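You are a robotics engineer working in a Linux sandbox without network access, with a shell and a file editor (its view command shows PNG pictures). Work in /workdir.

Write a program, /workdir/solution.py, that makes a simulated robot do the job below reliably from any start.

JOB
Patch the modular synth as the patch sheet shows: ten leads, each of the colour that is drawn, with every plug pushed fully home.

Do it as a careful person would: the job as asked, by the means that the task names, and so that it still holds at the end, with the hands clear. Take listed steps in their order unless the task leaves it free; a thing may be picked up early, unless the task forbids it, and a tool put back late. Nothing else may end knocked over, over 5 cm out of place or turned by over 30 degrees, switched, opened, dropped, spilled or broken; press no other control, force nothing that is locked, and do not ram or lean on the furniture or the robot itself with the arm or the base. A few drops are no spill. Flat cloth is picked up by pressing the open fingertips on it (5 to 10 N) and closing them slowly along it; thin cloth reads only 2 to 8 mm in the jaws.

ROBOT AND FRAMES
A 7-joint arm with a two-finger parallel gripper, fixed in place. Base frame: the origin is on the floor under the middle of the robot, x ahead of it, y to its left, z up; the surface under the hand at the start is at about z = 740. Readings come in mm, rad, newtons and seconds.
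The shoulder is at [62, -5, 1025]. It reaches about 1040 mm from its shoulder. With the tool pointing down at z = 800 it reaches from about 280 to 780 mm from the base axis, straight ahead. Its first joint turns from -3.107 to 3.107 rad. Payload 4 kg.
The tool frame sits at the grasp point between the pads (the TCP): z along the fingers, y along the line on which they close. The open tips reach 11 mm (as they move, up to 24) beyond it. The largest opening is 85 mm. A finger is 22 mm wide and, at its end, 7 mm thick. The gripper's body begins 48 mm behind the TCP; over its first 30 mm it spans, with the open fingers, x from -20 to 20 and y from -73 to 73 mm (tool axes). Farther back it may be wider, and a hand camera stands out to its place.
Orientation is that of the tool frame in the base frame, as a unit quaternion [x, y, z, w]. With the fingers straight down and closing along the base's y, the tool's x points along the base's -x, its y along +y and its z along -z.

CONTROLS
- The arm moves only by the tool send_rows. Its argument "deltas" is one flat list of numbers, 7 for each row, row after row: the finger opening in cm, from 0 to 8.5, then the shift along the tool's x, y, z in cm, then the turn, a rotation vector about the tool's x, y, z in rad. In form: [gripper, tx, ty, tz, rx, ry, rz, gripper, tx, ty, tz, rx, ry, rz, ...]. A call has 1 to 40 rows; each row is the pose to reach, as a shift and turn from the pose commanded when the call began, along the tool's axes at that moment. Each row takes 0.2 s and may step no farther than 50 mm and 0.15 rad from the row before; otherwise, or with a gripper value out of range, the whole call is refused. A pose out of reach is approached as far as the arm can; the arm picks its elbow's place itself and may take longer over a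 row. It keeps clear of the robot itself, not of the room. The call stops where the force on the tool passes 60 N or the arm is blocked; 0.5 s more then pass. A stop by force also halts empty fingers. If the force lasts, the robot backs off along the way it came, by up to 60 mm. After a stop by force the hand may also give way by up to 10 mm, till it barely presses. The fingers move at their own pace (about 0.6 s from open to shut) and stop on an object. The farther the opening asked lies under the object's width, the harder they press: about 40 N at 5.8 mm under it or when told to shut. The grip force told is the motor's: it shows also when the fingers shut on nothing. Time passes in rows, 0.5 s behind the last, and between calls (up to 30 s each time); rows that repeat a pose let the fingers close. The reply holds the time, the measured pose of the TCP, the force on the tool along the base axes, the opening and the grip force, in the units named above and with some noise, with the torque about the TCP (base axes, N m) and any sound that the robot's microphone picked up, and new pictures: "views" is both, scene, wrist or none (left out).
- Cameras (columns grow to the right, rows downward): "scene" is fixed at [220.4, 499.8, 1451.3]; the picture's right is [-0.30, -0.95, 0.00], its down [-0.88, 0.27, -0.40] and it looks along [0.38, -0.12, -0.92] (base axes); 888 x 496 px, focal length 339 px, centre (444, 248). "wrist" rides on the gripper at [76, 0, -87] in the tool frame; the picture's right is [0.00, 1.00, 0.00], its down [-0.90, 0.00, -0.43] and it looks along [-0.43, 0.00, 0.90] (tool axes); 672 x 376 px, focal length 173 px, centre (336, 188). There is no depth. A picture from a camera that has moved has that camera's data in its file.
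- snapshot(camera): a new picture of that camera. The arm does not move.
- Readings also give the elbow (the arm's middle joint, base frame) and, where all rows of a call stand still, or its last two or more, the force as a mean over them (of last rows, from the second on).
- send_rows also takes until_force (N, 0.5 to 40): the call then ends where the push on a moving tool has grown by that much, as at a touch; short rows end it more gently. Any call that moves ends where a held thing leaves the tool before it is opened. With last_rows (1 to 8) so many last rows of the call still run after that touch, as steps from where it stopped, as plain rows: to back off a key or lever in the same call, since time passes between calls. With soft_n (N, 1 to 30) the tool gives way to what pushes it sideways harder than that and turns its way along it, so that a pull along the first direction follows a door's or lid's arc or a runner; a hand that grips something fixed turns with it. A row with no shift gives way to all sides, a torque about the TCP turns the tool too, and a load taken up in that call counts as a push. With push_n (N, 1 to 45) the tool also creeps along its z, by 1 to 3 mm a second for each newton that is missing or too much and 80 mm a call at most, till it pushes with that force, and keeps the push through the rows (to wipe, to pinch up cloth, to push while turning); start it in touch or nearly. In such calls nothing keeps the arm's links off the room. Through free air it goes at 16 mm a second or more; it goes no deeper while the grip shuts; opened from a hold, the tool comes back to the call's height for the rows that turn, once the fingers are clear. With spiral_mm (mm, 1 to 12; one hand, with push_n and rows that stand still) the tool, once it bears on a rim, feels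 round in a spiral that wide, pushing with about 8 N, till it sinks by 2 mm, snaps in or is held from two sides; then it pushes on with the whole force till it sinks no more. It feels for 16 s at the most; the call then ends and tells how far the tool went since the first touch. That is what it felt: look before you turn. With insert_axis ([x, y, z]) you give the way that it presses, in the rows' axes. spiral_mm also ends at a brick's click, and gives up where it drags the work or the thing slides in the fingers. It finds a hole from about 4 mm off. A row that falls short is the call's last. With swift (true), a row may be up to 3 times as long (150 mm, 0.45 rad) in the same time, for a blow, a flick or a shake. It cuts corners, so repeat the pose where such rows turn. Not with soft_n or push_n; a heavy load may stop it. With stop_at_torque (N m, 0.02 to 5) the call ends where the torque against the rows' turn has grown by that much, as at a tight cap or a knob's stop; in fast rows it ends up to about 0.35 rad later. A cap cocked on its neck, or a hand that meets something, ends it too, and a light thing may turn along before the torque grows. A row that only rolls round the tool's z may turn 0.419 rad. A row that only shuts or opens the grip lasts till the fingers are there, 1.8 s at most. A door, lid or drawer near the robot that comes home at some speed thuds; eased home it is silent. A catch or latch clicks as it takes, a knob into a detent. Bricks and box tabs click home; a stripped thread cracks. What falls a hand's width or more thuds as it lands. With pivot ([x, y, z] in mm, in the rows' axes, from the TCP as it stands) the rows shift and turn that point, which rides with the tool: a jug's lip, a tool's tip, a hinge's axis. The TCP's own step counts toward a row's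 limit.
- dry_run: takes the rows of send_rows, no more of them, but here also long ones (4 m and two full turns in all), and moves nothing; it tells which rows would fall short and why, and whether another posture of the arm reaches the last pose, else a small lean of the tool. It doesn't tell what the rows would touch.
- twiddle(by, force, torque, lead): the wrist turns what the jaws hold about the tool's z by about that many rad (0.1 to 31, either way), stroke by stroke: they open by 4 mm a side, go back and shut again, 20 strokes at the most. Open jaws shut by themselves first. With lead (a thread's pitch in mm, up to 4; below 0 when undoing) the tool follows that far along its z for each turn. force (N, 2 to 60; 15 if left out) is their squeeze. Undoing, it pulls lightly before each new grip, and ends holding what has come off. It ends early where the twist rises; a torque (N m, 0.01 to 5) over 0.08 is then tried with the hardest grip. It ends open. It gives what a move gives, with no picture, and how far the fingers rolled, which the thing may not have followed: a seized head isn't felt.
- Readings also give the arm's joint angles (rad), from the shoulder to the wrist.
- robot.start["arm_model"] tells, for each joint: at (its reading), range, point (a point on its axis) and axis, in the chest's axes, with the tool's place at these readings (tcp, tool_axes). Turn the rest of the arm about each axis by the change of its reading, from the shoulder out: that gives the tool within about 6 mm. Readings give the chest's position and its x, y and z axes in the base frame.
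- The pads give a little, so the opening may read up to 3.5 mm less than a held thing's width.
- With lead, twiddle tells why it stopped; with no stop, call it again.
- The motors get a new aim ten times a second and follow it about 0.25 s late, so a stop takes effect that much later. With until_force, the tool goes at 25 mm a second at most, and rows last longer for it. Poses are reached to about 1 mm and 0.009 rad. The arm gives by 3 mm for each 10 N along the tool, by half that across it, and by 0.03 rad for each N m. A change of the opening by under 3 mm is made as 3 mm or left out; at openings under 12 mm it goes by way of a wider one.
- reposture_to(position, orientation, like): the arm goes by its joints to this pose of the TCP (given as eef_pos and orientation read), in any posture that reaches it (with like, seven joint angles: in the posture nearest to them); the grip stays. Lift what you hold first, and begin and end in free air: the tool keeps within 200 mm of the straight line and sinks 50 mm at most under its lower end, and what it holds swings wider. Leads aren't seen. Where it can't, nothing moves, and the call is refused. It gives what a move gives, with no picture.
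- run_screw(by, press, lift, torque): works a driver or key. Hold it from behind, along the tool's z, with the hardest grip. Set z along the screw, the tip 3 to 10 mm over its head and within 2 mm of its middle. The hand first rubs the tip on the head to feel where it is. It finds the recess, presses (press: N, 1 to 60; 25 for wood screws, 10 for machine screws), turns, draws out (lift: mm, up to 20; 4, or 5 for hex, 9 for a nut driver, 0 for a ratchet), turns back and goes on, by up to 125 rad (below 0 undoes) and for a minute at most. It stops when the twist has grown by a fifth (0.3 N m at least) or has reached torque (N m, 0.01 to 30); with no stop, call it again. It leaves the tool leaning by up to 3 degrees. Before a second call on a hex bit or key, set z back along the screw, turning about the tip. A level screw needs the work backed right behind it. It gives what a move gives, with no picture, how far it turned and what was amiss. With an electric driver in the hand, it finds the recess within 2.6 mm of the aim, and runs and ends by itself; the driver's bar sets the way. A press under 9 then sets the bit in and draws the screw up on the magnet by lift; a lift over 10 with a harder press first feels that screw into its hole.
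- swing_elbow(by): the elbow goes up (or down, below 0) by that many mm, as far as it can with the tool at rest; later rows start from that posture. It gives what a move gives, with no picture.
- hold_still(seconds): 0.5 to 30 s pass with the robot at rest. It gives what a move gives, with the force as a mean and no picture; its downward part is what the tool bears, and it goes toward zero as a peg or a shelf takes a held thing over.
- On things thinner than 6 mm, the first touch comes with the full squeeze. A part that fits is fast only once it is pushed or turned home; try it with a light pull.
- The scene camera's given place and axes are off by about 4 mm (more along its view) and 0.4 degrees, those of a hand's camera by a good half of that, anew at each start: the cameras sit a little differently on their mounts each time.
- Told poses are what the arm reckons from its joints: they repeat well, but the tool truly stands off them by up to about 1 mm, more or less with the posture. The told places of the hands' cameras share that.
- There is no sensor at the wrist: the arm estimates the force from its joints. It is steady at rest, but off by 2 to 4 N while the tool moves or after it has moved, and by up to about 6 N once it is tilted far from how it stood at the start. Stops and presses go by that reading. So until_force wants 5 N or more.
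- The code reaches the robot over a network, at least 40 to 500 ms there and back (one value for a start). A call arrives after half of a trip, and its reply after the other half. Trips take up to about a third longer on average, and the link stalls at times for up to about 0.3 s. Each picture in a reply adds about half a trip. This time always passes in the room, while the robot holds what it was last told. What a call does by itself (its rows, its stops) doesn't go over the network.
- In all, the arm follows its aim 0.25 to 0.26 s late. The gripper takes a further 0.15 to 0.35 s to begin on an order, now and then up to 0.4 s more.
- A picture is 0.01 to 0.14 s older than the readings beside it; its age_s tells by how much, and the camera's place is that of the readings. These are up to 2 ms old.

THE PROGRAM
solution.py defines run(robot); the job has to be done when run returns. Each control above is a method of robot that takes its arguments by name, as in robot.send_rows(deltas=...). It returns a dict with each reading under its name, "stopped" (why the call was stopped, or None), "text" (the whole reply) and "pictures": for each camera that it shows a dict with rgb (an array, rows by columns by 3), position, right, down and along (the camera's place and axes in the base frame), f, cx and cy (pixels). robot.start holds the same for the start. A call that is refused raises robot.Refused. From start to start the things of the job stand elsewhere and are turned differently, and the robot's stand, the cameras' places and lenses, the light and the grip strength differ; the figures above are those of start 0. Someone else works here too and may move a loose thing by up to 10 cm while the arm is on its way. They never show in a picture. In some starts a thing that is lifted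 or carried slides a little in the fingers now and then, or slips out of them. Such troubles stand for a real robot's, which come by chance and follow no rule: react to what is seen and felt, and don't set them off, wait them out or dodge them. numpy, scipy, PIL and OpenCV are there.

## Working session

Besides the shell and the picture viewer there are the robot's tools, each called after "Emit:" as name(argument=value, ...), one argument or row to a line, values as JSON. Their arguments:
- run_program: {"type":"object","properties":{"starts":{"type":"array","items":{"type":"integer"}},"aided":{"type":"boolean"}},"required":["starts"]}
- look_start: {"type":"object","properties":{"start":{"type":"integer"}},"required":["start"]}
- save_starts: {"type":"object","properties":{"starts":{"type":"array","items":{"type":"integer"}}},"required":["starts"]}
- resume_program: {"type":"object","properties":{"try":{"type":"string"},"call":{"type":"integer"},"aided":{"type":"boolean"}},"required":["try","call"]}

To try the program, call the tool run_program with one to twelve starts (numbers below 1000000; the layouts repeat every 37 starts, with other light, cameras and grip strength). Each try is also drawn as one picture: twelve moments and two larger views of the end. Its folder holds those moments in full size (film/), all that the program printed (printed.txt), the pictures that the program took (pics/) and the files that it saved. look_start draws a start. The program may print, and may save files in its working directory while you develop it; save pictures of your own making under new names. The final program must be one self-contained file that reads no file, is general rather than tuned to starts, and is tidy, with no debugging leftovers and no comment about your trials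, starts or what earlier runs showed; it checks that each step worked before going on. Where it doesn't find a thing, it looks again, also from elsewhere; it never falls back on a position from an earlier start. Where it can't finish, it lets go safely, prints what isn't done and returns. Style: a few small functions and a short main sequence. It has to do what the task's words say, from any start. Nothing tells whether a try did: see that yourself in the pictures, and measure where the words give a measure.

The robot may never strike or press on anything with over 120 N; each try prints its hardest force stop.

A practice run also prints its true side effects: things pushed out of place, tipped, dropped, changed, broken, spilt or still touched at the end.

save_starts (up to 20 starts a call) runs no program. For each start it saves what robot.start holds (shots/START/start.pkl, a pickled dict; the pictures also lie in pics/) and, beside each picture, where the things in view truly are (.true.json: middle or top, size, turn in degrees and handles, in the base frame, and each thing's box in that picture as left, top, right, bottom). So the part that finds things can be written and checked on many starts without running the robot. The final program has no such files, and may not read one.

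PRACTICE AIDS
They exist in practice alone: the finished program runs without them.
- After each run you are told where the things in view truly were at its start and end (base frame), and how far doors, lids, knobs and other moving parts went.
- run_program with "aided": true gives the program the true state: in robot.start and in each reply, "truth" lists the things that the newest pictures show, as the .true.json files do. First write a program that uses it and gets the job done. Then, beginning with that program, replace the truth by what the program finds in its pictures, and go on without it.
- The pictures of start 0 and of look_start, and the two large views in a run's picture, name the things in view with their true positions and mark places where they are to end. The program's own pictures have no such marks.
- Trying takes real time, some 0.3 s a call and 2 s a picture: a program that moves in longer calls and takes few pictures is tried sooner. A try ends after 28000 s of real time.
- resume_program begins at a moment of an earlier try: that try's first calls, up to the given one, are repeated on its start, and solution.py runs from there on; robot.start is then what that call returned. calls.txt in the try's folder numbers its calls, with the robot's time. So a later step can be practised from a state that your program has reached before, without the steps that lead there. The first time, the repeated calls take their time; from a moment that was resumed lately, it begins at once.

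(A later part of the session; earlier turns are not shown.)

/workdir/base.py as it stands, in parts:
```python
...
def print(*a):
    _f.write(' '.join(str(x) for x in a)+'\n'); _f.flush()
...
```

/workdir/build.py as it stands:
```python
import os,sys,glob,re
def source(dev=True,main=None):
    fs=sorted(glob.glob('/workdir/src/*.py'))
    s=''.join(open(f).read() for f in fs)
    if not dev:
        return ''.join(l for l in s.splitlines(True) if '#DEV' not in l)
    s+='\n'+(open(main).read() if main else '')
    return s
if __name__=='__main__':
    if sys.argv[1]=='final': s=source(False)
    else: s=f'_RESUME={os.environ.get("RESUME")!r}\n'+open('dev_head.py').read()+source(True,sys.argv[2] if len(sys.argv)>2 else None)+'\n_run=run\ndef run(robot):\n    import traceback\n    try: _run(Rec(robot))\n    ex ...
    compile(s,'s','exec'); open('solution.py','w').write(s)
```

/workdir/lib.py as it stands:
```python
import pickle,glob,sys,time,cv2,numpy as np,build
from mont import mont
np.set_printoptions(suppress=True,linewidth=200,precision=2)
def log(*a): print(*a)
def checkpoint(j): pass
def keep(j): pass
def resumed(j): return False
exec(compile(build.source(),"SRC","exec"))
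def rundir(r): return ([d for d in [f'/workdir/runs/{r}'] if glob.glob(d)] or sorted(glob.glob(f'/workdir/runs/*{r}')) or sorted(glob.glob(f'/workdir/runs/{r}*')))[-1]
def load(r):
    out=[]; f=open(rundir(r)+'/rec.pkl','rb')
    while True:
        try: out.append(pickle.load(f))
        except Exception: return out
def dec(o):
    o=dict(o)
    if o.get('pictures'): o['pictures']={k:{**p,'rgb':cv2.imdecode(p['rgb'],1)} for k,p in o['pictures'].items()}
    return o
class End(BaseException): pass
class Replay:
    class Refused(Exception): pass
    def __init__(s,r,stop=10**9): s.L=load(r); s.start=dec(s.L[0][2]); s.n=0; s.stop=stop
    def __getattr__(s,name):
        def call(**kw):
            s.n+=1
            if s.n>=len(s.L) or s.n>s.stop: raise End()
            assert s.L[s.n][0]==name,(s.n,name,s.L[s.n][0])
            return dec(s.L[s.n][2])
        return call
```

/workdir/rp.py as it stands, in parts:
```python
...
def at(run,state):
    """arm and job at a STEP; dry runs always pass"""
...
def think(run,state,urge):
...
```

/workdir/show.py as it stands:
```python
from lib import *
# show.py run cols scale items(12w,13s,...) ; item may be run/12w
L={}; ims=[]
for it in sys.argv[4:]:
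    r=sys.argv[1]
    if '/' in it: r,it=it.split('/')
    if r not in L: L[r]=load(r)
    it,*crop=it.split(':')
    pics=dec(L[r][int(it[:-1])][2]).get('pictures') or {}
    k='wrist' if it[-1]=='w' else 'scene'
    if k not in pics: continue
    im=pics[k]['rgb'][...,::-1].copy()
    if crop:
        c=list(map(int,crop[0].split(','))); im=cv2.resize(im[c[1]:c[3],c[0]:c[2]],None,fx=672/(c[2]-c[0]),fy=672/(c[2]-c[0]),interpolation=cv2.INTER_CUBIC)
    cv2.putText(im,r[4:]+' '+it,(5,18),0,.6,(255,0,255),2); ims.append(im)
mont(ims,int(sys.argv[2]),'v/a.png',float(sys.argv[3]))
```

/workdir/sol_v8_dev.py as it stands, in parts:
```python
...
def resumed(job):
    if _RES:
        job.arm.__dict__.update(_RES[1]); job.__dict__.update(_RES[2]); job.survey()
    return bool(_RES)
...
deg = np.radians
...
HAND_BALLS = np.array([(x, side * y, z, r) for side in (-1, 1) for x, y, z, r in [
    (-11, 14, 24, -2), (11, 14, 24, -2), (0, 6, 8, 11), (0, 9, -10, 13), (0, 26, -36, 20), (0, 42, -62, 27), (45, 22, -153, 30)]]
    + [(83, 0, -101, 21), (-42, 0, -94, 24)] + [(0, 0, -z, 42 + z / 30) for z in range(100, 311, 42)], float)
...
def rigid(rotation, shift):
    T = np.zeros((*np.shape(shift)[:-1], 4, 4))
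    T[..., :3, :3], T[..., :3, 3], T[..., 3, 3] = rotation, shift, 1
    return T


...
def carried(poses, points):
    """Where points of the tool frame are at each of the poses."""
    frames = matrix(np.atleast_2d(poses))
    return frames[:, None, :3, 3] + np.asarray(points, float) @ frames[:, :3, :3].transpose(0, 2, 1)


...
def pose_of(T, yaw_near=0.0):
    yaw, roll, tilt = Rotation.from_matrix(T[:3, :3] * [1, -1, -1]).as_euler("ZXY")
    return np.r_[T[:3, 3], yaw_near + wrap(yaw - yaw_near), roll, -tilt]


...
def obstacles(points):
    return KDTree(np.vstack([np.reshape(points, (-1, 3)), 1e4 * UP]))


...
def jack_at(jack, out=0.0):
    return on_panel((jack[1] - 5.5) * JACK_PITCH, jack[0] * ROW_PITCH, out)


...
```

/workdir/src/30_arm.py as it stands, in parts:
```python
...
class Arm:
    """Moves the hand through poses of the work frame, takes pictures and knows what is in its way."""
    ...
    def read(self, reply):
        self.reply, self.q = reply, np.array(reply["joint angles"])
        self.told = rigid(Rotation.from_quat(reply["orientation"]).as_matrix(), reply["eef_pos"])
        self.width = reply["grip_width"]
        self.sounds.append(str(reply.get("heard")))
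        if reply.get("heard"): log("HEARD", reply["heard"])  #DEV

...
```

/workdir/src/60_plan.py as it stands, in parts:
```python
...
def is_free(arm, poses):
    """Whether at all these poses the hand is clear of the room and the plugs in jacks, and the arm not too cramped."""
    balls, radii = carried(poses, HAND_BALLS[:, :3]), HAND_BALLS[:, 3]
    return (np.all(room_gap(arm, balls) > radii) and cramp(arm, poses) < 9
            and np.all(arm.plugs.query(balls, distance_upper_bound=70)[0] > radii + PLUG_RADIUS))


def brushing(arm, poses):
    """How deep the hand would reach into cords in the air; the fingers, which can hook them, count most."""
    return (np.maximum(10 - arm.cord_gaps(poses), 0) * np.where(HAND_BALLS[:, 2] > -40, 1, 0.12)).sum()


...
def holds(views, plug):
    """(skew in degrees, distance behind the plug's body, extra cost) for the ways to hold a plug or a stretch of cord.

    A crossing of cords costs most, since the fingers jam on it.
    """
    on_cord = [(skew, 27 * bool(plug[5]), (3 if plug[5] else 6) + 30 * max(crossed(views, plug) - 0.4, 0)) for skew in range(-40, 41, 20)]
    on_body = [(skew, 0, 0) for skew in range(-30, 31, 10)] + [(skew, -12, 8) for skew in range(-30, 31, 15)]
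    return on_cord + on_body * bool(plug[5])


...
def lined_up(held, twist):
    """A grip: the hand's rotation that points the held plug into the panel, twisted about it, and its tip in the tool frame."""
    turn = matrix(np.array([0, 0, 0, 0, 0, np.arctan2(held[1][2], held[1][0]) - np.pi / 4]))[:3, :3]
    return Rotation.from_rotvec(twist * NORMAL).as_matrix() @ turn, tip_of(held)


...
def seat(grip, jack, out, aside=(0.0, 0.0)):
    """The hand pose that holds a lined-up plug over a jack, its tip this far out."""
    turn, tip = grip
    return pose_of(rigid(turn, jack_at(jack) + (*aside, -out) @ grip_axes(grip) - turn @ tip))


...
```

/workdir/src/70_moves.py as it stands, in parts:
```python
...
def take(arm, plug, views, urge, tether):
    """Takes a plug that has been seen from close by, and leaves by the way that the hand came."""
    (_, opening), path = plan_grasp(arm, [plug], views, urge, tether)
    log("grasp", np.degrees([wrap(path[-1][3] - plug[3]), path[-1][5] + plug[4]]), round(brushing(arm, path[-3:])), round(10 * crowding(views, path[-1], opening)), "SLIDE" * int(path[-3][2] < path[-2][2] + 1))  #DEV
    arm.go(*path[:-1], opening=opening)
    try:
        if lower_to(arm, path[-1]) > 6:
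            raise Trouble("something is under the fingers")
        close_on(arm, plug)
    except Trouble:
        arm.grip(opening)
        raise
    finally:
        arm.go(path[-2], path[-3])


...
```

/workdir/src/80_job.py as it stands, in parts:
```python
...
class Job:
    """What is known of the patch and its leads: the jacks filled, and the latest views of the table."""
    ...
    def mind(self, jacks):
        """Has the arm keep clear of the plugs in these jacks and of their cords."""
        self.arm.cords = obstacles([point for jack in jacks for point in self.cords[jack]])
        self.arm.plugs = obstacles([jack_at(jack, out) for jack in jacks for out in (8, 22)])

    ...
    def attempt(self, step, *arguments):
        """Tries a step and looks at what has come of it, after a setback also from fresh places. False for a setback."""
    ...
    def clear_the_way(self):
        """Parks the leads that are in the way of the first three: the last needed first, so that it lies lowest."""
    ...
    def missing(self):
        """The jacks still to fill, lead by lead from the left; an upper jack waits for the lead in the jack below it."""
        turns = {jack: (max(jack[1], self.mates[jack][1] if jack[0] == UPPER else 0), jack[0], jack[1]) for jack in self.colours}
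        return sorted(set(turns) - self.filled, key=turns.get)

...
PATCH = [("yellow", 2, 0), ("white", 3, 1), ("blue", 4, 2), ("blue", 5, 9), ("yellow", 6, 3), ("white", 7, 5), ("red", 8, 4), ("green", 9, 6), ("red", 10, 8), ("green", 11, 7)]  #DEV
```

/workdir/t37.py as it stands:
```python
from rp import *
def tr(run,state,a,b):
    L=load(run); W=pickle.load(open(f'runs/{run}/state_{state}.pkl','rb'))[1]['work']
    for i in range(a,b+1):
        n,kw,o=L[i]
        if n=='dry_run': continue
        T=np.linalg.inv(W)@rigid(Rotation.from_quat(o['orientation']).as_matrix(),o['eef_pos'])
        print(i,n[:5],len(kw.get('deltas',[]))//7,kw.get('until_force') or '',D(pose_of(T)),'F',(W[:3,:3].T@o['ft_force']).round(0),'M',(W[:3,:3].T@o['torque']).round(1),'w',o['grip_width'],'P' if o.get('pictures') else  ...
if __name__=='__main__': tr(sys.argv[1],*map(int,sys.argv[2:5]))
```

View /workdir/v/a.png

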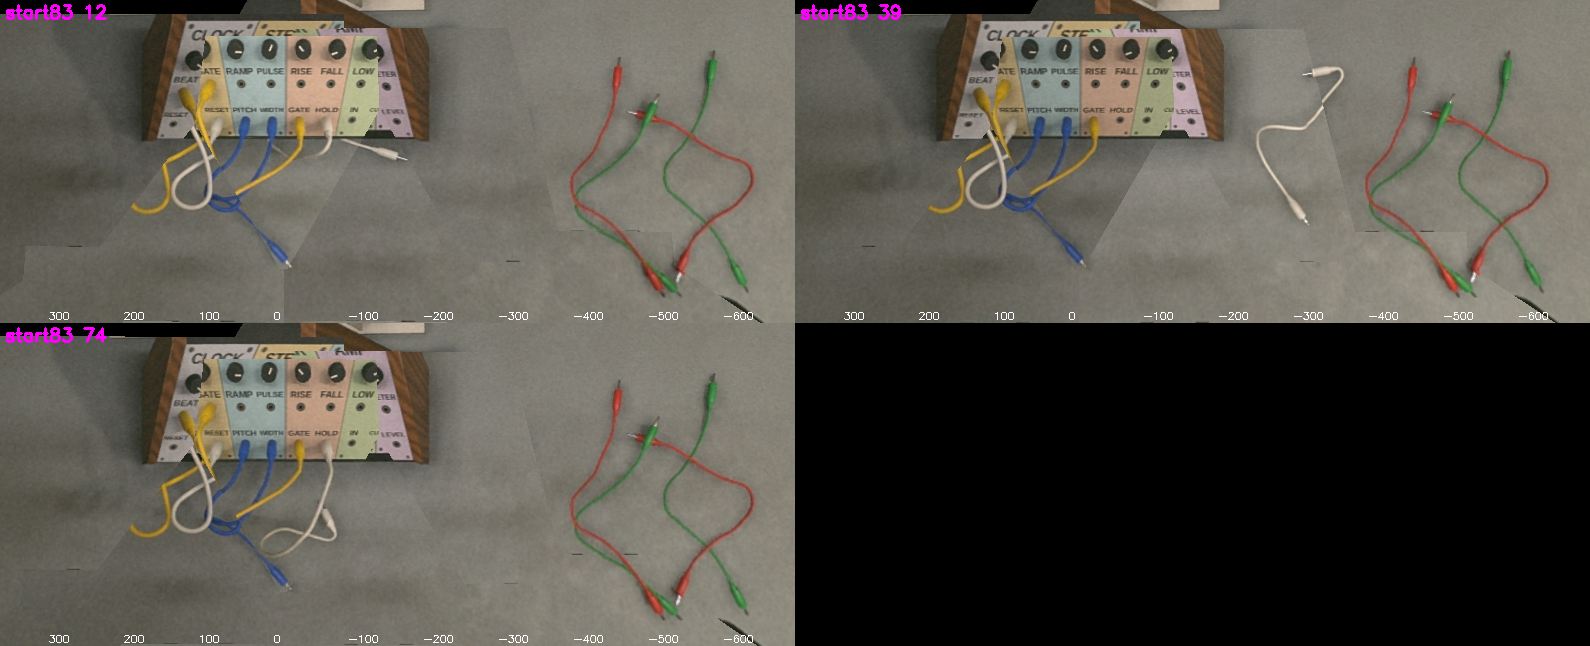

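```bash
cd /workdir; cat > m_few.py <<'E'
def run(robot):
    arm = Arm(robot); job = Job(arm, PATCH); resumed(job)
    first = job.missing()[0]
    for k in range(5):
        if job.missing()[0] != first: break
        job.attempt(job.plug_in, first, k)
E
RESUME=/workdir/runs/025_start83/state_798.pkl python3 build.py dev m_few.py
```

```text
(no output)
```

Emit:
resume_program(
  try="025_start83",
  call=798,
)

```text
start 83: the program ran to its end; ended at 2254 s after 187 calls; force stops 0; side effects: none; picture: runs/032_start83/film.png
truly, at the start (base frame, mm): yellow patch lead middle [274.0, 421.0, 743.0]; yellow patch plug middle [318.0, 505.0, 745.0], turned 142.0 degrees; yellow patch plug middle [345.0, 484.0, 745.0], turned 142.0 degrees; blue patch lead middle [404.0, 277.0, 743.0]; blue patch plug middle [463.0, 350.0, 745.0], turned 131.0 degrees; blue patch plug middle [486.0, 325.0, 745.0], turned 131.0 degrees; yellow patch lead middle [63.0, 606.0, 743.0]; yellow patch plug middle [148.0, 647.0, 745.0], turned 105.0 degrees; yellow patch plug middle [157.0, 614.0, 745.0], turned 105.0 degrees; red patch lead middle [373.0, 803.0, 743.0]; red patch plug middle [305.0, 747.0, 745.0], turned 127.0 degrees; red patch plug middle [325.0, 720.0, 745.0], turned 127.0 degrees; green patch lead middle [332.0, 301.0, 743.0]; green patch plug middle [382.0, 380.0, 745.0], turned 138.0 degrees; green patch plug middle [407.0, 357.0, 745.0], turned 138.0 degrees; green patch lead middle [224.0, 471.0, 743.0]
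truly, at the end (base frame, mm): yellow patch lead middle [298.0, 591.0, 854.0]; yellow patch plug middle [368.0, 600.0, 798.0], turned 134.0 degrees; yellow patch plug middle [348.0, 664.0, 827.0], turned 101.0 degrees; blue patch lead middle [340.0, 548.0, 851.0]; blue patch plug middle [410.0, 557.0, 798.0], turned 132.0 degrees; blue patch plug middle [390.0, 621.0, 827.0], turned 114.0 degrees; yellow patch lead middle [370.0, 520.0, 838.0]; yellow patch plug middle [411.0, 599.0, 827.0], turned -120.0 degrees; yellow patch plug middle [451.0, 514.0, 798.0], turned 135.0 degrees; red patch lead middle [793.0, 69.0, 744.0]; red patch plug middle [678.0, 23.0, 747.0], turned -73.0 degrees; red patch plug middle [788.0, 195.0, 745.0], turned -152.0 degrees; green patch lead middle [674.0, 146.0, 744.0]; green patch plug middle [797.0, 194.0, 757.0], turned 109.0 degrees; green patch plug middle [649.0, 18.0, 745.0], turned -1.0 degrees; green patch lead middle [776.0, 91.0, 743.0]
```

```bash
cd /workdir; cut -c1-220 runs/032_start83/dbg.txt | grep -v -E "loose|swing"; cat > m_park.py <<'E'
def run(robot):
    arm = Arm(robot); job = Job(arm, PATCH); resumed(job)
    job.clear_the_way()
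E
RESUME=/workdir/runs/025_start97/state_193.pkl python3 build.py dev m_park.py
```

```text
[12 1907s 14r] fit [ 0.1   0.15 -0.   -0.  ] 58 0.11
[12 1907s 16r] STEP white (1, 5) [ 1.28  0.87 -0.27  0.84  0.3   1.35 -0.74]
[12 1907s 16r] end [-54.38  36.68 259.44]
[18 1922s 29r] stretch [-52.24   9.17 292.96   1.46  -0.03   0.  ] [-58.48   0.58 294.25   1.27   0.44] 0.31
[19 1922s 29r] grasp [ 0. 36.] 0 0 
[21 1927s 31r] lowered False [-0.56 -0.51  0.04] [ 0.14 -0.14  0.3 ]
[24 1932s 33r] TROUBLE the fingers closed to 0.0 mm, not on one plug
[48 1966s 57r] fit [ 0.11  0.13  0.   -0.17] 113 0.1
[48 1966s 59r] STEP white (1, 5) [ 0.31  0.81  0.18  0.94 -0.22  1.29  0.62]
[48 1966s 59r] end [-2.07 33.28 54.21]
[55 1986s 73r] close [ -35.44 -136.23    8.44   -1.89   -0.09    0.85] 3 [ -35.5  -137.09    6.25   -1.88   -0.06    0.91] [ -35.58 -137.06    6.43   -1.89   -0.07    0.91]
[56 1986s 74r] grasp [-180.    22.5] 0 0 
[58 1991s 76r] lowered False [-0.12 -0.29  0.78] [-0.61 -1.22 -0.4 ]
[61 1996s 82r] TROUBLE the fingers closed to 0.0 mm, not on one plug
[84 2028s 103r] fit [ 0.07  0.22  0.   -0.  ] 121 0.12
[84 2028s 105r] STEP white (1, 5) [ 1.45  0.85  0.18  0.85 -0.06  1.33 -0.56]
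[84 2028s 105r] end [-14.24  30.29  64.2 ]
[92 2050s 122r] close [ -35.55 -134.25    8.91   -1.89   -0.03    0.85] 3 [ -35.12 -134.64    6.23   -1.88   -0.04    0.89] [ -35.17 -134.67    6.33   -1.88   -0.05    0.89]
[93 2050s 123r] grasp [-180.     23.25] 0 0 
[95 2055s 125r] lowered False [-0.1  -0.04  0.68] [-0.37 -2.55  0.7 ]
[98 2060s 134r] TROUBLE the fingers closed to 0.0 mm, not on one plug
[122 2094s 157r] fit [ 0.03  0.11 -0.   -0.  ] 119 0.14
[122 2094s 159r] STEP white (1, 5) [ 1.45  0.85  0.18  0.85 -0.07  1.33 -0.56]
[122 2094s 159r] end [-70.94 108.64 113.98]
[130 2116s 178r] close [ -33.79 -133.56    9.68   -1.87   -0.17    0.82] 3 [ -33.5  -134.39    6.21   -1.85   -0.03    0.88] [ -33.57 -134.42    6.51   -1.85   -0.03    0.88]
[131 2116s 179r] grasp [165.    41.73] 0 45 
[133 2121s 182r] lowered False [ 0.12 -0.06  0.08] [-0.41 -4.18 -0.7 ]
[136 2129s 195r] regrasp [ 5.57 -0.   33.95] 3.6
[139 2139s 211r] lowered False [-0.02 -0.17  0.21] [-0.96 -4.76  2.3 ]
[153 2161s 228r] fit [ 0.12  0.23  0.   -0.  ] 56 0.1
[153 2161s 229r] STEP white (1, 5) [ 1.57  0.89  0.53  0.85 -0.34  1.36 -0.43]
[153 2161s 229r] end [-105.23 -197.4     7.67]
[160 2187s 249r] close [-110.02 -206.36    8.56   -2.05    0.05    0.78] 2 [-110.12 -206.54    6.67   -2.04    0.04    0.88] [-110.13 -206.5     6.73   -2.05    0.04    0.88]
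[161 2187s 250r] grasp [ 0. 48.] 0 0 
[163 2194s 254r] lowered False [ 0.05 -0.22 -0.35] [-0.57  3.74  2.3 ]
[166 2201s 264r] held [ 0.2   0.97 -0.02] 0.71 10.8
[171 2221s 321r] poke [ 0.  -0.4] [-0.44 -0.23  6.02] 4.9 False 10.8
[172 2225s 331r] HEARD snap
[172 2225s 331r] push [-0.45  0.1  15.67] 20.4 snap 10.8
[187 2253s 353r] fit [ 0.1   0.17 -0.   -0.  ] 48 0.1
```

Emit:
resume_program(
  try="025_start97",
  call=193,
)

```text
start 97: the program ran to its end; ended at 535 s after 85 calls; force stops 0; side effects: none; picture: runs/033_start97/film.png
truly, at the start (base frame, mm): yellow patch lead middle [325.0, 335.0, 743.0]; yellow patch plug middle [374.0, 416.0, 745.0], turned 139.0 degrees; yellow patch plug middle [399.0, 393.0, 745.0], turned 139.0 degrees; blue patch lead middle [456.0, 204.0, 743.0]; blue patch plug middle [524.0, 268.0, 745.0], turned 123.0 degrees; blue patch plug middle [543.0, 240.0, 745.0], turned 123.0 degrees; yellow patch lead middle [127.0, 440.0, 743.0]; yellow patch plug middle [160.0, 528.0, 745.0], turned 148.0 degrees; yellow patch plug middle [180.0, 517.0, 745.0], turned 156.0 degrees; red patch lead middle [440.0, 752.0, 743.0]; red patch plug middle [348.0, 737.0, 745.0], turned 108.0 degrees; red patch plug middle [358.0, 705.0, 745.0], turned 108.0 degrees; green patch lead middle [395.0, 228.0, 743.0]; green patch plug middle [455.0, 301.0, 745.0], turned 130.0 degrees; green patch plug middle [477.0, 275.0, 745.0], turned 130.0 degrees; green patch lead middle [269.0, 376.0, 743.0]
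truly, at the end (base frame, mm): yellow patch lead middle [325.0, 335.0, 743.0]; yellow patch plug middle [374.0, 416.0, 745.0], turned 139.0 degrees; yellow patch plug middle [399.0, 393.0, 745.0], turned 139.0 degrees; blue patch lead middle [456.0, 204.0, 743.0]; blue patch plug middle [524.0, 268.0, 745.0], turned 123.0 degrees; blue patch plug middle [543.0, 240.0, 745.0], turned 123.0 degrees; yellow patch lead middle [707.0, 148.0, 743.0]; yellow patch plug middle [620.0, 24.0, 746.0], turned -34.0 degrees; white patch lead middle [353.0, 265.0, 743.0]; white patch plug middle [400.0, 347.0, 745.0], turned 140.0 degrees; white patch plug middle [426.0, 325.0, 745.0], turned 140.0 degrees; blue patch lead middle [686.0, 172.0, 748.0]; blue patch plug middle [626.0, 71.0, 748.0], turned 151.0 degrees; modular synth middle [510.0, 479.0, 804.0], turned -42.0 degrees
```

```bash
cd /workdir; cut -c1-220 runs/033_start97/dbg.txt | grep -v -E "loose|swing"
```

```text
[12 390s 301r] fit [-0.    0.08  0.    0.  ] 93 0.13
[12 390s 304r] STEP blue (2, 2) [ 0.15  0.97  0.12  0.62 -0.2   1.46  0.76]
[21 415s 324r] close [-142.4   178.82    7.38   -0.04   -0.01    0.53] 3 [-141.73  178.82    6.4    -0.04    0.02    0.72] [-153.38  161.62    7.39   -0.51   -0.13    0.71] [-141.81  178.81    6.55   -0.03    0.02    0.7
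[22 415s 325r] grasp [170.    12.07] 0 4 
[24 420s 328r] lowered True [0.1  0.18 5.27] [-1.55  0.08  1.4 ]
[27 426s 332r] TROUBLE the fingers closed to 0.0 mm, not on one plug
[51 460s 359r] fit [ 0.16  0.09  0.   -0.  ] 193 0.12
[51 460s 359r] STEP blue (2, 2) [ 0.28  0.99  0.59  0.64 -0.6   1.51  0.9 ]
[59 484s 378r] close [-155.56  161.22    8.63   -0.61   -0.28    0.56] 3 [-154.88  160.76    7.77   -0.55   -0.1     0.71] [-144.5   178.87    7.03   -0.12    0.03    0.69] [-154.86  160.8     7.87   -0.55   -0.1     0.7
[60 484s 380r] grasp [-180.      8.94] 0 2 
[62 489s 382r] lowered False [-0.56 -0.38  0.57] [-1.92 -1.6   5.1 ]
[65 492s 388r] lane -360
[71 513s 428r] lowered True [ 1.3  -0.25  0.11] [-1.32  0.42  2.6 ]
[85 534s 448r] recentre [-1.22 -0.18 -3.57]
[85 534s 449r] fit [ 0.08  0.14  0.   -0.  ] 95 0.1
```

```bash
cd /workdir; sed -i 's/(skew, -12, 8) for skew/(skew, -7, 8) for skew/' src/60_plan.py; python3 build.py dev; python3 - <<'E'
from rp import *
import glob
think('025_start83',798,17); think('025_start83',821,17); think('025_start83',902,40)
A=pickle.load(open('closes.pkl','rb')); R=[]
for run in sorted({a[0] for a in A}):
    low={}
    for l in open(f'runs/{run}/dbg.txt'):
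        m=re.match(r'\[(\d+) .*lowered (\w+) \[([^\]]*)\]',l)
        if m: low[int(m[1])]=(m[2]=='True',float(m[3].split()[2]))
    R+=[(*low[a[1]-1],a[2],a[4]) for a in A if a[0]==run and a[1]-1 in low]
R=np.array(R)
for lo,hi in ((-9,1),(1,2),(2,3),(3,4),(4,5),(5,6.1)):
    m=(R[:,0]==1)&(R[:,1]>=lo)&(R[:,1]<hi); print(lo,hi,m.sum(),'ok',((R[m,3]>1.2)&(R[m,3]<12.2)).sum(), R[m,3] if m.sum()<14 else '', R[m,2].max(initial=0))
E
```

```text
end [-55.72  -6.27 139.24]
loose white [ -35.51 -135.58    9.5    -1.89    0.81] [-42.19 112.95   5.97  -0.85   0.32]
025_start83 798 white (1, 5) urge 17 plug [ -35.51 -135.58    9.5    -1.89   -0.1     0.81] 16.0 grasp [ -39. -147.   30.   72.    0.   12.] from [ -43. -158.   97.] room 0.5 [  0.   9. -10.  13.] plugs inf [-11. -14.  24.  -2.] cramp 0.0 brush 0 2
   lay [-114. -240.   27.   75.    0.   18.] 3
end [ 4.27 34.07 46.87]
loose white [ -35.04 -136.9     6.81   -1.84    0.87] [-277.36   25.56    8.28   -2.17    0.51] [-56.47 107.94  47.83   0.14   0.39] [-50.93 115.55  31.67  -0.97   0.34] [-37.29 107.06  17.67  -2.93   0.33] [-143.02  177.38   39.98    2.09    0.32]
025_start83 821 white (1, 5) urge 17 plug [ -35.04 -136.9     6.81   -1.84    0.11    0.87] 22.0 grasp [ -44. -159.   25.   60.    0.   48.] from [ -65. -194.   76.] room 0.2 [11. 14. 24. -2.] plugs inf [-11. -14.  24.  -2.] cramp 0.0 brush 0 3
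   lay [ -90. -255.   26.   90.    0.   42.] 3
end [-70.85 115.71 110.05]
loose white [ -35.64 -136.27    9.51   -1.89    0.86] [-106.75  257.4    42.68    1.53    0.44] [-100.88  233.16   32.82   -1.45    0.41] [-137.78  267.09   47.01   -1.37    0.33] [-201.23 -525.33   18.08    1.06    0.32] [-38.43 201.18  12.01  -1.79   0.32] [-62.4  238.29  30.48   1.46   0.32] [-92.13 222.5   38.33   1.75   0.31]
025_start83 902 white (1, 5) urge 40 plug [ -35.64 -136.27    9.51   -1.89   -0.09    0.86] 16.0 grasp [ -39. -147.   29.   72.    0.   12.] from [ -43. -158.   97.] room 0.5 [  0.   9. -10.  13.] plugs inf [-11. -14.  24.  -2.] cramp 0.0 brush 0 3
   lay [-117. -239.   27.   60.    0.   17.] 4
-9 1 8 ok 8 [10.8 10.8 10.8 10.8 10.8 10.8 10.8 10.8] 0.2
1 2 1 ok 1 [10.8] 0.0
2 3 10 ok 10 [10.8 10.8 10.8 10.8 10.8 10.8 10.8 11.2 10.8 10.9] 0.2
3 4 11 ok 11 [11.  11.6  2.5 10.8 10.8 10.8 10.9 10.9 10.8 11.2 10.8] 0.5
4 5 2 ok 2 [10.8  5.6] 0.2
5 6.1 4 ok 2 [ 9.9  0.  10.8  0. ] 4.0
```

```bash
cd /workdir; sed -i 's/if lower_to(arm, path\[-1\]) > 6:/if lower_to(arm, path[-1]) > 5:/' src/70_moves.py; . ./fn.sh; for a in "025_start118 1005 1043" "025_start118 1085 1105" "025_start78 1212 1268" "025_start94 1466 1516" "025_start74 990 1025"; do echo $a; f $a 150 | grep -E "held|poke|push|TROUBLE|grasp" | tail -9; done
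```

```text
025_start118 1005 1043
[1005 2303s 2254r] grasp [ 0. 36.] 0 0 
[1012 2324s 2272r] held [ 0.06  0.03 -0.  ] 0.93 10.8
[1018 2353s 2309r] poke [ 0.  -0.4] [ 0.06 -0.38  5.58] 7.6 False 10.8
[1019 2356s 2319r] push [ 0.5  -0.22 10.53] 5.9 None 10.8
[1024 2364s 2339r] push [ 0.24  0.69 10.51] 6.0 None 10.8
[1029 2372s 2359r] push [-0.28  0.11 10.78] 6.6 None 10.8
[1034 2382s 2385r] push [-0.27  0.81 10.67] 7.2 None 10.8
[1039 2391s 2413r] push [-0.05  0.83 10.62] 6.3 None 10.8
[1043 2396s 2430r] TROUBLE the plug did not snap in
025_start118 1085 1105
[1088 2506s 2578r] held [ 0.69 -0.5  -0.01] 0.89 10.8
[1093 2523s 2610r] poke [ 0.  -0.4] [-0.06  0.66  6.39] 8.0 False 10.8
[1094 2526s 2620r] push [-0.34 -0.25 11.09] 2.5 None 10.8
[1099 2534s 2644r] push [-0.19  0.18 12.3 ] 5.0 None 10.8
[1104 2543s 2674r] push [-0.55 -0.57 11.44] 4.4 snap 10.8
025_start78 1212 1268
[1239 2734s 2973r] poke [-1.4 -2.9] [-1.74 -3.09  2.22] 2.2 True 10.8
[1241 2738s 2981r] poke [ 1.4 -2.9] [ 1.96 -2.92  2.11] 0.9 True 10.8
[1243 2742s 2991r] poke [-1.4  2.2] [-0.12  1.42  5.4 ] 8.0 False 10.8
[1244 2745s 3000r] push [0.11 2.   9.29] 5.1 None 10.8
[1249 2753s 3024r] push [-1.51  1.71  9.93] 7.8 None 10.8
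[1254 2762s 3050r] push [-0.84 -0.15  9.98] 8.6 None 10.8
[1259 2771s 3073r] push [-0.76 -0.13 10.73] 10.0 None 10.8
[1264 2781s 3098r] push [-0.82  0.32 11.76] 7.7 None 10.8
[1268 2786s 3110r] TROUBLE the plug did not snap in
025_start94 1466 1516
[1487 3007s 3489r] poke [-1.4  0.4] [-1.13  1.2  -0.79] 2.8 True 10.9
[1489 3010s 3494r] poke [1.4 0.4] [ 1.26  0.99 -0.77] 1.9 True 10.9
[1491 3014s 3503r] poke [-1.4 -2.9] [-0.28 -1.54  4.27] 3.4 True 10.9
[1492 3017s 3510r] push [-0.16 -1.57  6.53] 6.5 None 10.9
[1497 3024s 3527r] push [-0.44  1.58 10.83] 5.6 None 11.2
[1502 3032s 3543r] push [-0.44  0.7  10.76] 4.3 None 11.2
[1507 3040s 3560r] push [ 0.03  1.26 10.64] 6.2 None 10.9
[1512 3048s 3579r] push [-0.26  0.21 11.08] 4.6 None 11.2
[1516 3053s 3590r] TROUBLE the plug did not snap in
025_start74 990 1025
[991 2022s 2106r] grasp [ 0. 48.] 0 0 
[996 2032s 2116r] held [ 0.14 -0.04  0.01] 0.84 10.8
[1002 2055s 2157r] poke [ 0.  -0.4] [ 0.3  -0.86  6.89] 5.3 False 10.8
[1003 2058s 2164r] push [ 1.19 -0.35 11.54] 2.4 None 10.8
[1008 2065s 2175r] push [0.92 0.01 8.13] 8.5 None 10.8
[1013 2073s 2185r] push [ 0.51  0.71 11.34] 7.1 None 10.8
[1018 2082s 2204r] push [ 0.54  0.95 19.33] 5.2 None 10.8
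[1023 2091s 2222r] push [ 0.14 -0.34 16.58] 0.6 snap 10.8
```

```bash
cd /workdir; python3 t37.py 025_start118 996 1016 1044 | cut -c1-130; python3 - <<'E'
from rp import *
L=load('025_start118')
for i in (1019,1024,1029,1034,1039): print(L[i][2]['stopped'][:30], len(L[i][1]['deltas'])//7, L[i][2]['joint angles'])
E
grep -E "fit \[|SHIFT" runs/025_start118/dbg.txt | tail -8;  python3 show.py 025_start118 2 1.3 $(python3 - <<'E'
from rp import *
L=load('025_start118'); print(*[f'{i}w' for i in range(1043,1076) if L[i][2].get('pictures')][3:7])
E
)
```

```text
1016 send_ 2 9 [ -44. -134.  125.   -0.    0.   -9.] F [-1. -3.  3.] M [ 0.1 -0.1  0. ] w 10.8   
1017 send_ 7 9 [ -16. -135.   96.   -0.    0.   -9.] F [-1. -1.  1.] M [-0.1 -0.1  0.1] w 10.8   
1018 send_ 10 9 [  -9. -135.   89.   -0.    0.   -9.] F [-4. -5.  7.] M [0.3 0.  0. ] w 10.8   
1019 send_ 16 18 [  -5. -136.   86.   -0.    0.   -9.] F [-2. -4.  6.] M [0.3 0.1 0. ] w 10.8   stopped in row 15: the force on th
1020 send_ 1  [  -6. -135.   86.    0.   -0.   -9.] F [-0. -5.  5.] M [ 0.4  0.1 -0.1] w 10.8   
1021 send_ 1  [  -5. -136.   86.    0.    0.   -8.] F [-0. -6.  7.] M [0.4 0.1 0.2] w 16.0   
1022 send_ 1  [  -5. -136.   87.   -0.   -0.   -9.] F [ 1. -6.  4.] M [0.3 0.  0.1] w 16.0   
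1023 send_ 2  [  -5. -135.   87.   -0.   -0.   -9.] F [ 0. -6.  4.] M [ 0.3 -0.2 -0. ] w 10.8   
1024 send_ 13 22 [  -5. -135.   87.   -0.   -0.   -9.] F [-3. -4.  6.] M [ 0.3 -0.1 -0. ] w 10.8   stopped in row 9: the force on 
1025 send_ 1  [  -5. -135.   87.    0.   -0.   -9.] F [-1. -5.  5.] M [ 0.3 -0.1 -0.1] w 10.8   
1026 send_ 1  [  -4. -136.   86.    0.    0.   -9.] F [-1. -6.  5.] M [ 0.2 -0.1 -0.1] w 16.0   
1027 send_ 1  [  -5. -136.   86.    0.    0.   -9.] F [ 0. -5.  4.] M [ 0.1 -0.1 -0.1] w 16.0   
1028 send_ 2  [  -5. -134.   86.    0.   -0.   -9.] F [ 0. -5.  4.] M [ 0. -0. -0.] w 11.2   
1029 send_ 15 28 [  -5. -135.   86.    1.    0.   -9.] F [-3. -4.  6.] M [-0.1 -0.2 -0.1] w 10.8   stopped in row 11: the force on
1030 send_ 1  [  -5. -135.   86.   -0.   -0.   -8.] F [-2. -5.  7.] M [ 0.2 -0.   0.1] w 10.8   
1031 send_ 1  [  -5. -136.   87.   -0.    0.   -8.] F [-0. -5.  3.] M [ 0.2 -0.  -0.1] w 16.4   
1032 send_ 1  [  -5. -135.   87.   -0.   -0.   -9.] F [ 2. -5.  4.] M [ 0.2  0.2 -0.2] w 16.0   
1033 send_ 2  [  -5. -134.   86.    0.   -1.   -9.] F [ 1. -5.  6.] M [ 0. -0. -0.] w 11.2   
1034 send_ 17 32 [  -4. -135.   87.    1.    0.   -9.] F [-4. -3.  6.] M [-0.1  0.1 -0.1] w 10.8   stopped in row 13: the force on
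1035 send_ 1  [  -4. -135.   87.    0.    0.   -9.] F [-1. -5.  6.] M [0.2 0.2 0. ] w 10.8   
1036 send_ 1  [  -4. -135.   87.    0.    0.   -9.] F [ 1. -5.  3.] M [ 0.3  0.1 -0.1] w 16.4   
1037 send_ 1  [  -5. -136.   87.    0.    0.   -9.] F [ 1. -4.  5.] M [ 0.3 -0.1 -0.3] w 16.4   
1038 send_ 2  [  -5. -135.   87.    0.    0.   -9.] F [ 1. -4.  4.] M [ 0.1  0.  -0.1] w 11.2   
1039 send_ 17 32 [  -4. -135.   87.    0.    0.   -9.] F [-3. -3.  6.] M [ 0. -0. -0.] w 10.8   stopped in row 13: the force on th
1040 send_ 1  [  -5. -135.   87.   -0.   -0.   -9.] F [-2. -3.  8.] M [ 0.1 -0.  -0.1] w 10.8   
1041 send_ 1  [  -5. -136.   87.   -0.    0.   -9.] F [-1. -4.  2.] M [ 0.1 -0.2  0. ] w 17.2   
1042 send_ 1  [  -5. -135.   86.   -0.   -0.   -9.] F [-2. -6.  7.] M [ 0.2 -0.2 -0.1] w 16.8   
1043 send_ 2  [  -5. -134.   86.   -0.   -0.   -9.] F [-1. -4.  5.] M [-0.1 -0.1 -0.2] w 11.2   
1044 send_ 1 9 [ -27. -133.  105.   -0.   -0.   -9.] F [ 2. -3.  1.] M [ 0.3  0.4 -0. ] w 10.8   
stopped in row 15: the force o 16 [0.567, 0.855, -0.073, 1.292, 0.072, 1.162, 0.063]
stopped in row 9: the force on 13 [0.572, 0.846, -0.072, 1.307, 0.077, 1.143, 0.058]
stopped in row 11: the force o 15 [0.571, 0.853, -0.077, 1.295, 0.079, 1.155, 0.07]
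stopped in row 13: the force o 17 [0.569, 0.853, -0.079, 1.292, 0.082, 1.161, 0.077]
stopped in row 13: the force o 17 [0.565, 0.852, -0.079, 1.297, 0.077, 1.154, 0.07]
[962 2191s 2112r] fit [ 0.21  0.03 -0.   -0.  ] 28 0.13
[996 2279s 2229r] fit [ 0.17 -0.06  0.   -0.  ] 22 0.14
[1075 2468s 2527r] fit [ 0.26 -0.01 -0.   -0.  ] 48 0.09
[1119 2571s 2708r] fit [ 0.18 -0.2  -0.   -0.  ] 21 0.12
[1158 2667s 2860r] fit [ 0.24 -0.05  0.    0.  ] 14 0.09
[1197 2786s 2997r] fit [ 0.23 -0.16 -0.    0.  ] 13 0.15
[1232 2852s 3082r] fit [ 0.31 -0.17  0.    0.  ] 10 0.14
[1269 2941s 3208r] fit [ 0.09  0.01 -0.    0.  ] 9 0.07
```

View /workdir/v/a.png

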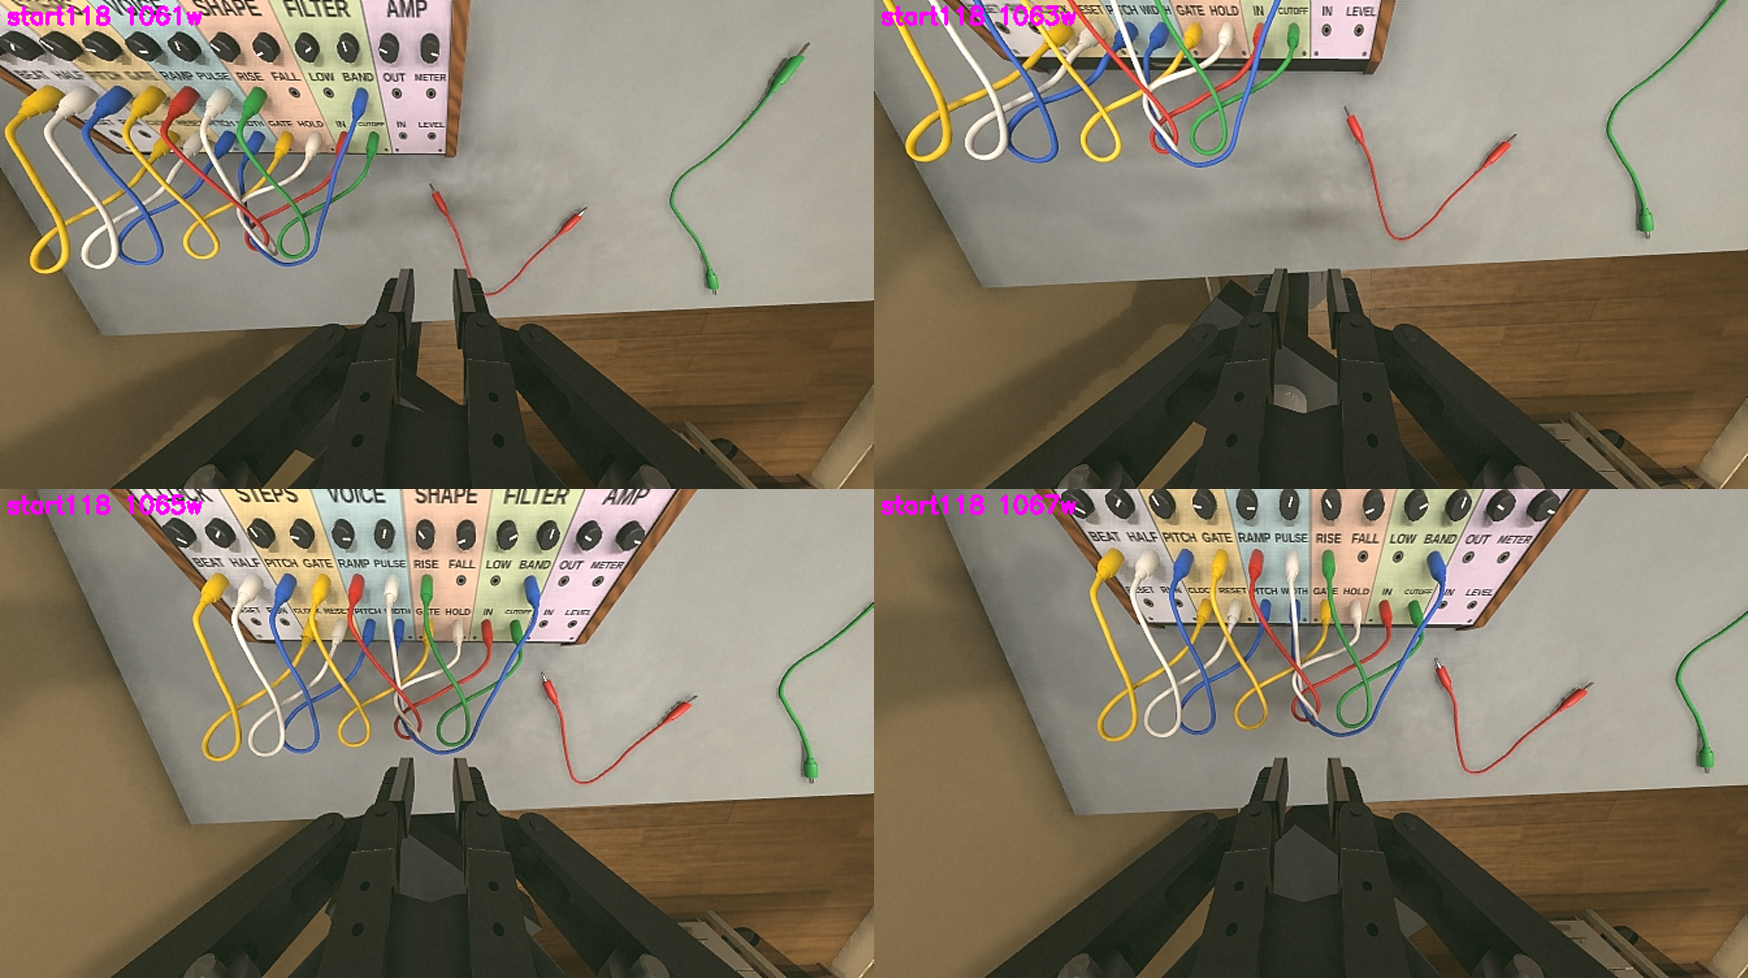

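```bash
cd /workdir; cat > t66.py <<'E'
from rp import *
import glob,os
from multiprocessing import Pool
def one(run):
    out=[]; L=load(run); txt=open(f'runs/{run}/dbg.txt').read()
    for blk in re.split(r'\n(?=\[\d+ \S+ \S+ STEP)',txt)[1:]:
        m=re.match(r'\[(\d+) .*STEP (\w+) \((\d), (\d+)\)',blk); P=[int(x) for x in re.findall(r'\[(\d+) \S+ \S+ push',blk)]
        if not P: continue
        st=pickle.load(open(f'runs/{run}/state_{m[1]}.pkl','rb')); W=st[1]['work']; o=L[P[0]][2]; jack=(int(m[3]),int(m[4]))
        pose=pose_of(np.linalg.inv(W)@rigid(Rotation.from_quat(o['orientation']).as_matrix(),o['eef_pos']))
        pts=obstacles([jack_at(j,out) for j in st[2]['filled'] for out in range(8,45,4)])
        g=pts.query(carried(pose,HAND_BALLS[:,:3]))[0][0]-HAND_BALLS[:,3]
        f=[L[i][2] for i in range(P[0],P[0]+3) if L[i][0]=='send_rows' and L[i][1]['deltas'][0]>1]
        out.append((jack,len(P),g.min(),g.argmin(),*np.degrees(pose[3:]),np.linalg.norm(f[0]['ft_force']) if f else 0,run,int(m[1])))
    return out
if __name__=='__main__':
    runs=[os.path.basename(os.path.dirname(p)) for p in sorted(glob.glob('runs/02[45]*/rec.pkl'))]
    A=[x for o in Pool(4).imap(one,runs) for x in o]; pickle.dump(A,open('pushes.pkl','wb'))
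    for j in sorted({a[0] for a in A}):
        B=[a for a in A if a[0]==j]; print(j,len(B),'pushes',np.mean([a[1] for a in B]).round(2),'gap',np.percentile([min(a[2],99) for a in B],[0,50,100]).round(),'F',np.percentile([a[7] for a in B],[50,100]).round())
    for a in sorted([a for a in A if a[0]==(0,10)],key=lambda a:a[2]): print(a[1],round(a[2],1),HAND_BALLS[a[3]],np.round(a[4:8]),a[8:])
E
python3 t66.py
```

```text
(0, 2) 24 pushes 1.08 gap [99. 99. 99.] F [2. 4.]
(0, 3) 24 pushes 1.08 gap [16. 16. 18.] F [2. 4.]
(0, 4) 24 pushes 1.0 gap [14. 16. 17.] F [2. 4.]
(0, 5) 24 pushes 1.08 gap [14. 16. 18.] F [2. 4.]
(0, 6) 24 pushes 1.08 gap [ 9. 16. 20.] F [2. 5.]
(0, 7) 24 pushes 1.08 gap [15. 17. 18.] F [2. 4.]
(0, 8) 23 pushes 1.13 gap [15. 16. 19.] F [2. 4.]
(0, 9) 23 pushes 1.0 gap [14. 16. 20.] F [2. 4.]
(0, 10) 26 pushes 1.65 gap [-10.  -8.  -2.] F [4. 9.]
(0, 11) 23 pushes 1.0 gap [-7. 12. 15.] F [3. 6.]
(1, 0) 25 pushes 1.4 gap [58. 59. 62.] F [2. 6.]
(1, 1) 24 pushes 1.08 gap [14. 15. 18.] F [2. 4.]
(1, 2) 24 pushes 1.08 gap [14. 16. 17.] F [2. 4.]
(1, 3) 26 pushes 1.12 gap [14. 17. 23.] F [2. 5.]
(1, 4) 24 pushes 1.21 gap [13. 16. 17.] F [2. 4.]
(1, 5) 23 pushes 1.13 gap [31. 38. 42.] F [2. 5.]
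(1, 6) 23 pushes 1.26 gap [ 2. 17. 18.] F [2. 5.]
(1, 7) 24 pushes 1.21 gap [14. 17. 17.] F [2. 5.]
(1, 8) 23 pushes 1.17 gap [-1. 16. 18.] F [2. 4.]
(1, 9) 24 pushes 1.17 gap [ 2. 41. 42.] F [2. 5.]
1 -9.9 [  0. -26. -36.  20.] [ 0.  0. -3.  3.] ('025_start76', 1085)
1 -9.8 [  0. -26. -36.  20.] [ 0.  1. -9.  6.] ('024_start40', 1178)
3 -9.0 [  0. -26. -36.  20.] [  0.   1. -10.   6.] ('025_start118', 1075)
1 -9.0 [  0. -26. -36.  20.] [0. 0. 3. 5.] ('024_start54', 1073)
5 -8.9 [  0. -26. -36.  20.] [-0.  0. -9.  9.] ('025_start118', 996)
1 -8.8 [  0. -26. -36.  20.] [0. 0. 3. 3.] ('024_start14', 1593)
1 -8.7 [  0. -26. -36.  20.] [0. 0. 3. 3.] ('025_start82', 987)
2 -8.5 [  0. -26. -36.  20.] [-0.  0. -9.  4.] ('025_start74', 1114)
1 -8.5 [  0. -26. -36.  20.] [-0.  0.  3.  3.] ('025_start78', 1292)
1 -8.4 [  0. -26. -36.  20.] [0. 0. 2. 2.] ('024_start93', 1048)
1 -8.1 [  0. -26. -36.  20.] [0. 0. 2. 4.] ('024_start52', 1074)
1 -8.0 [  0. -26. -36.  20.] [ 1. -0.  3.  4.] ('024_start21', 975)
1 -7.9 [  0. -26. -36.  20.] [0. 0. 3. 5.] ('024_start42', 1059)
5 -7.9 [  0. -26. -36.  20.] [ 0.  0. -9.  3.] ('025_start94', 1456)
1 -7.6 [  0. -26. -36.  20.] [0. 1. 3. 5.] ('024_start271', 1328)
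1 -7.5 [  0. -26. -36.  20.] [0. 1. 3. 4.] ('025_start92', 1094)
1 -7.4 [  0. -26. -36.  20.] [0. 1. 3. 8.] ('025_start75', 1001)
1 -7.3 [  0. -26. -36.  20.] [1. 0. 3. 7.] ('024_start22', 925)
1 -6.9 [  0. -26. -36.  20.] [0. 0. 3. 5.] ('025_start87', 953)
1 -6.6 [  0. -26. -36.  20.] [ 0. -0.  3.  4.] ('025_start85', 947)
1 -6.6 [  0. -26. -36.  20.] [0. 0. 3. 5.] ('025_start97', 1114)
1 -6.6 [  0. -26. -36.  20.] [0. 1. 3. 5.] ('025_start94', 1548)
5 -6.3 [  0. -26. -36.  20.] [ 0. -0. -9.  6.] ('025_start78', 1202)
1 -5.7 [  0. -26. -36.  20.] [0. 1. 3. 4.] ('024_start53', 1045)
2 -4.2 [  0. -26. -36.  20.] [-0.  0.  3.  3.] ('024_start84', 1072)
2 -2.0 [  0. -26. -36.  20.] [-0. -0.  2.  3.] ('024_start43', 1047)
```

```bash
cd /workdir; cat > t67.py <<'E'
from rp import *
import glob
for run,s in (('025_start118',996),('025_start78',1202),('025_start82',987),('025_start82',1095),('025_start82',1232-31),('025_start82',1163),('025_start82',913),('025_start82',624)):
  arm,job,col,jack=at(run,s); job.mind(job.filled)
  pts=obstacles([jack_at(j,out) for j in job.filled for out in range(8,45,4)])
  for slant in (36,48):
    ax=np.array([np.cos(deg(slant)),0,np.sin(deg(slant))]); held=(np.array([-5,0,18])+6.5*ax,ax); r=[]
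    for tw in (0,15,-15,30,-30,45):
        p=seat(lined_up(held,deg(tw)),jack,-14)
        g=pts.query(carried(p,HAND_BALLS[:,:3]))[0][0]-HAND_BALLS[:,3]
        r.append(f'{tw}: {g.min():.0f}/{brushing(arm,p):.0f}/{int(is_free(arm,p))}')
    print(run,jack,slant,*r,sep='  ')
E
python3 t67.py
```

```text
025_start118  (0, 10)  36  0: -13/22/0  15: -11/26/1  -15: -0/9/1  30: 2/17/1  -30: 13/0/1  45: -3/37/0
025_start118  (0, 10)  48  0: -7/22/1  15: -3/28/1  -15: -0/9/1  30: 6/25/1  -30: 10/0/1  45: -1/33/1
025_start78  (0, 10)  36  0: -13/28/0  15: -11/25/1  -15: -0/12/1  30: 2/16/1  -30: 13/0/1  45: -3/45/0
025_start78  (0, 10)  48  0: -7/21/1  15: -3/16/1  -15: -0/13/1  30: 6/11/1  -30: 10/0/1  45: -1/37/1
025_start82  (0, 10)  36  0: -13/22/0  15: -11/24/1  -15: -0/9/1  30: 2/17/1  -30: 13/0/1  45: -3/37/0
025_start82  (0, 10)  48  0: -7/23/1  15: -3/28/1  -15: -0/11/1  30: 6/26/1  -30: 10/0/1  45: -1/35/1
025_start82  (1, 8)  36  0: 15/0/1  15: 17/0/1  -15: 12/0/1  30: 11/0/1  -30: 7/3/1  45: -3/15/1
025_start82  (1, 8)  48  0: 15/0/1  15: 17/0/1  -15: 12/0/1  30: 10/3/1  -30: 6/5/1  45: 0/16/1
025_start82  (1, 7)  36  0: 15/0/1  15: 12/0/1  -15: 12/0/1  30: 7/4/1  -30: 7/3/1  45: -3/27/0
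025_start82  (1, 7)  48  0: 15/0/1  15: 12/0/1  -15: 12/0/1  30: 6/8/1  -30: 6/6/1  45: -1/26/1
025_start82  (0, 11)  36  0: 9/0/1  15: -5/6/1  -15: 17/0/1  30: -6/16/1  -30: 16/0/1  45: -3/29/0
025_start82  (0, 11)  48  0: 12/0/1  15: 5/1/1  -15: 17/0/1  30: 6/10/1  -30: 16/0/1  45: -1/26/1
025_start82  (1, 6)  36  0: 15/0/1  15: 12/0/1  -15: 17/0/1  30: 7/4/1  -30: 16/0/1  45: -3/26/0
025_start82  (1, 6)  48  0: 15/0/1  15: 12/0/1  -15: 17/0/1  30: 6/10/1  -30: 16/0/1  45: -1/26/1
025_start82  (1, 3)  36  0: 15/0/1  15: 12/0/1  -15: 17/0/1  30: 7/3/1  -30: 16/0/1  45: -3/27/0
025_start82  (1, 3)  48  0: 15/0/1  15: 12/0/1  -15: 17/0/1  30: 6/6/1  -30: 16/0/1  45: -1/26/1
```

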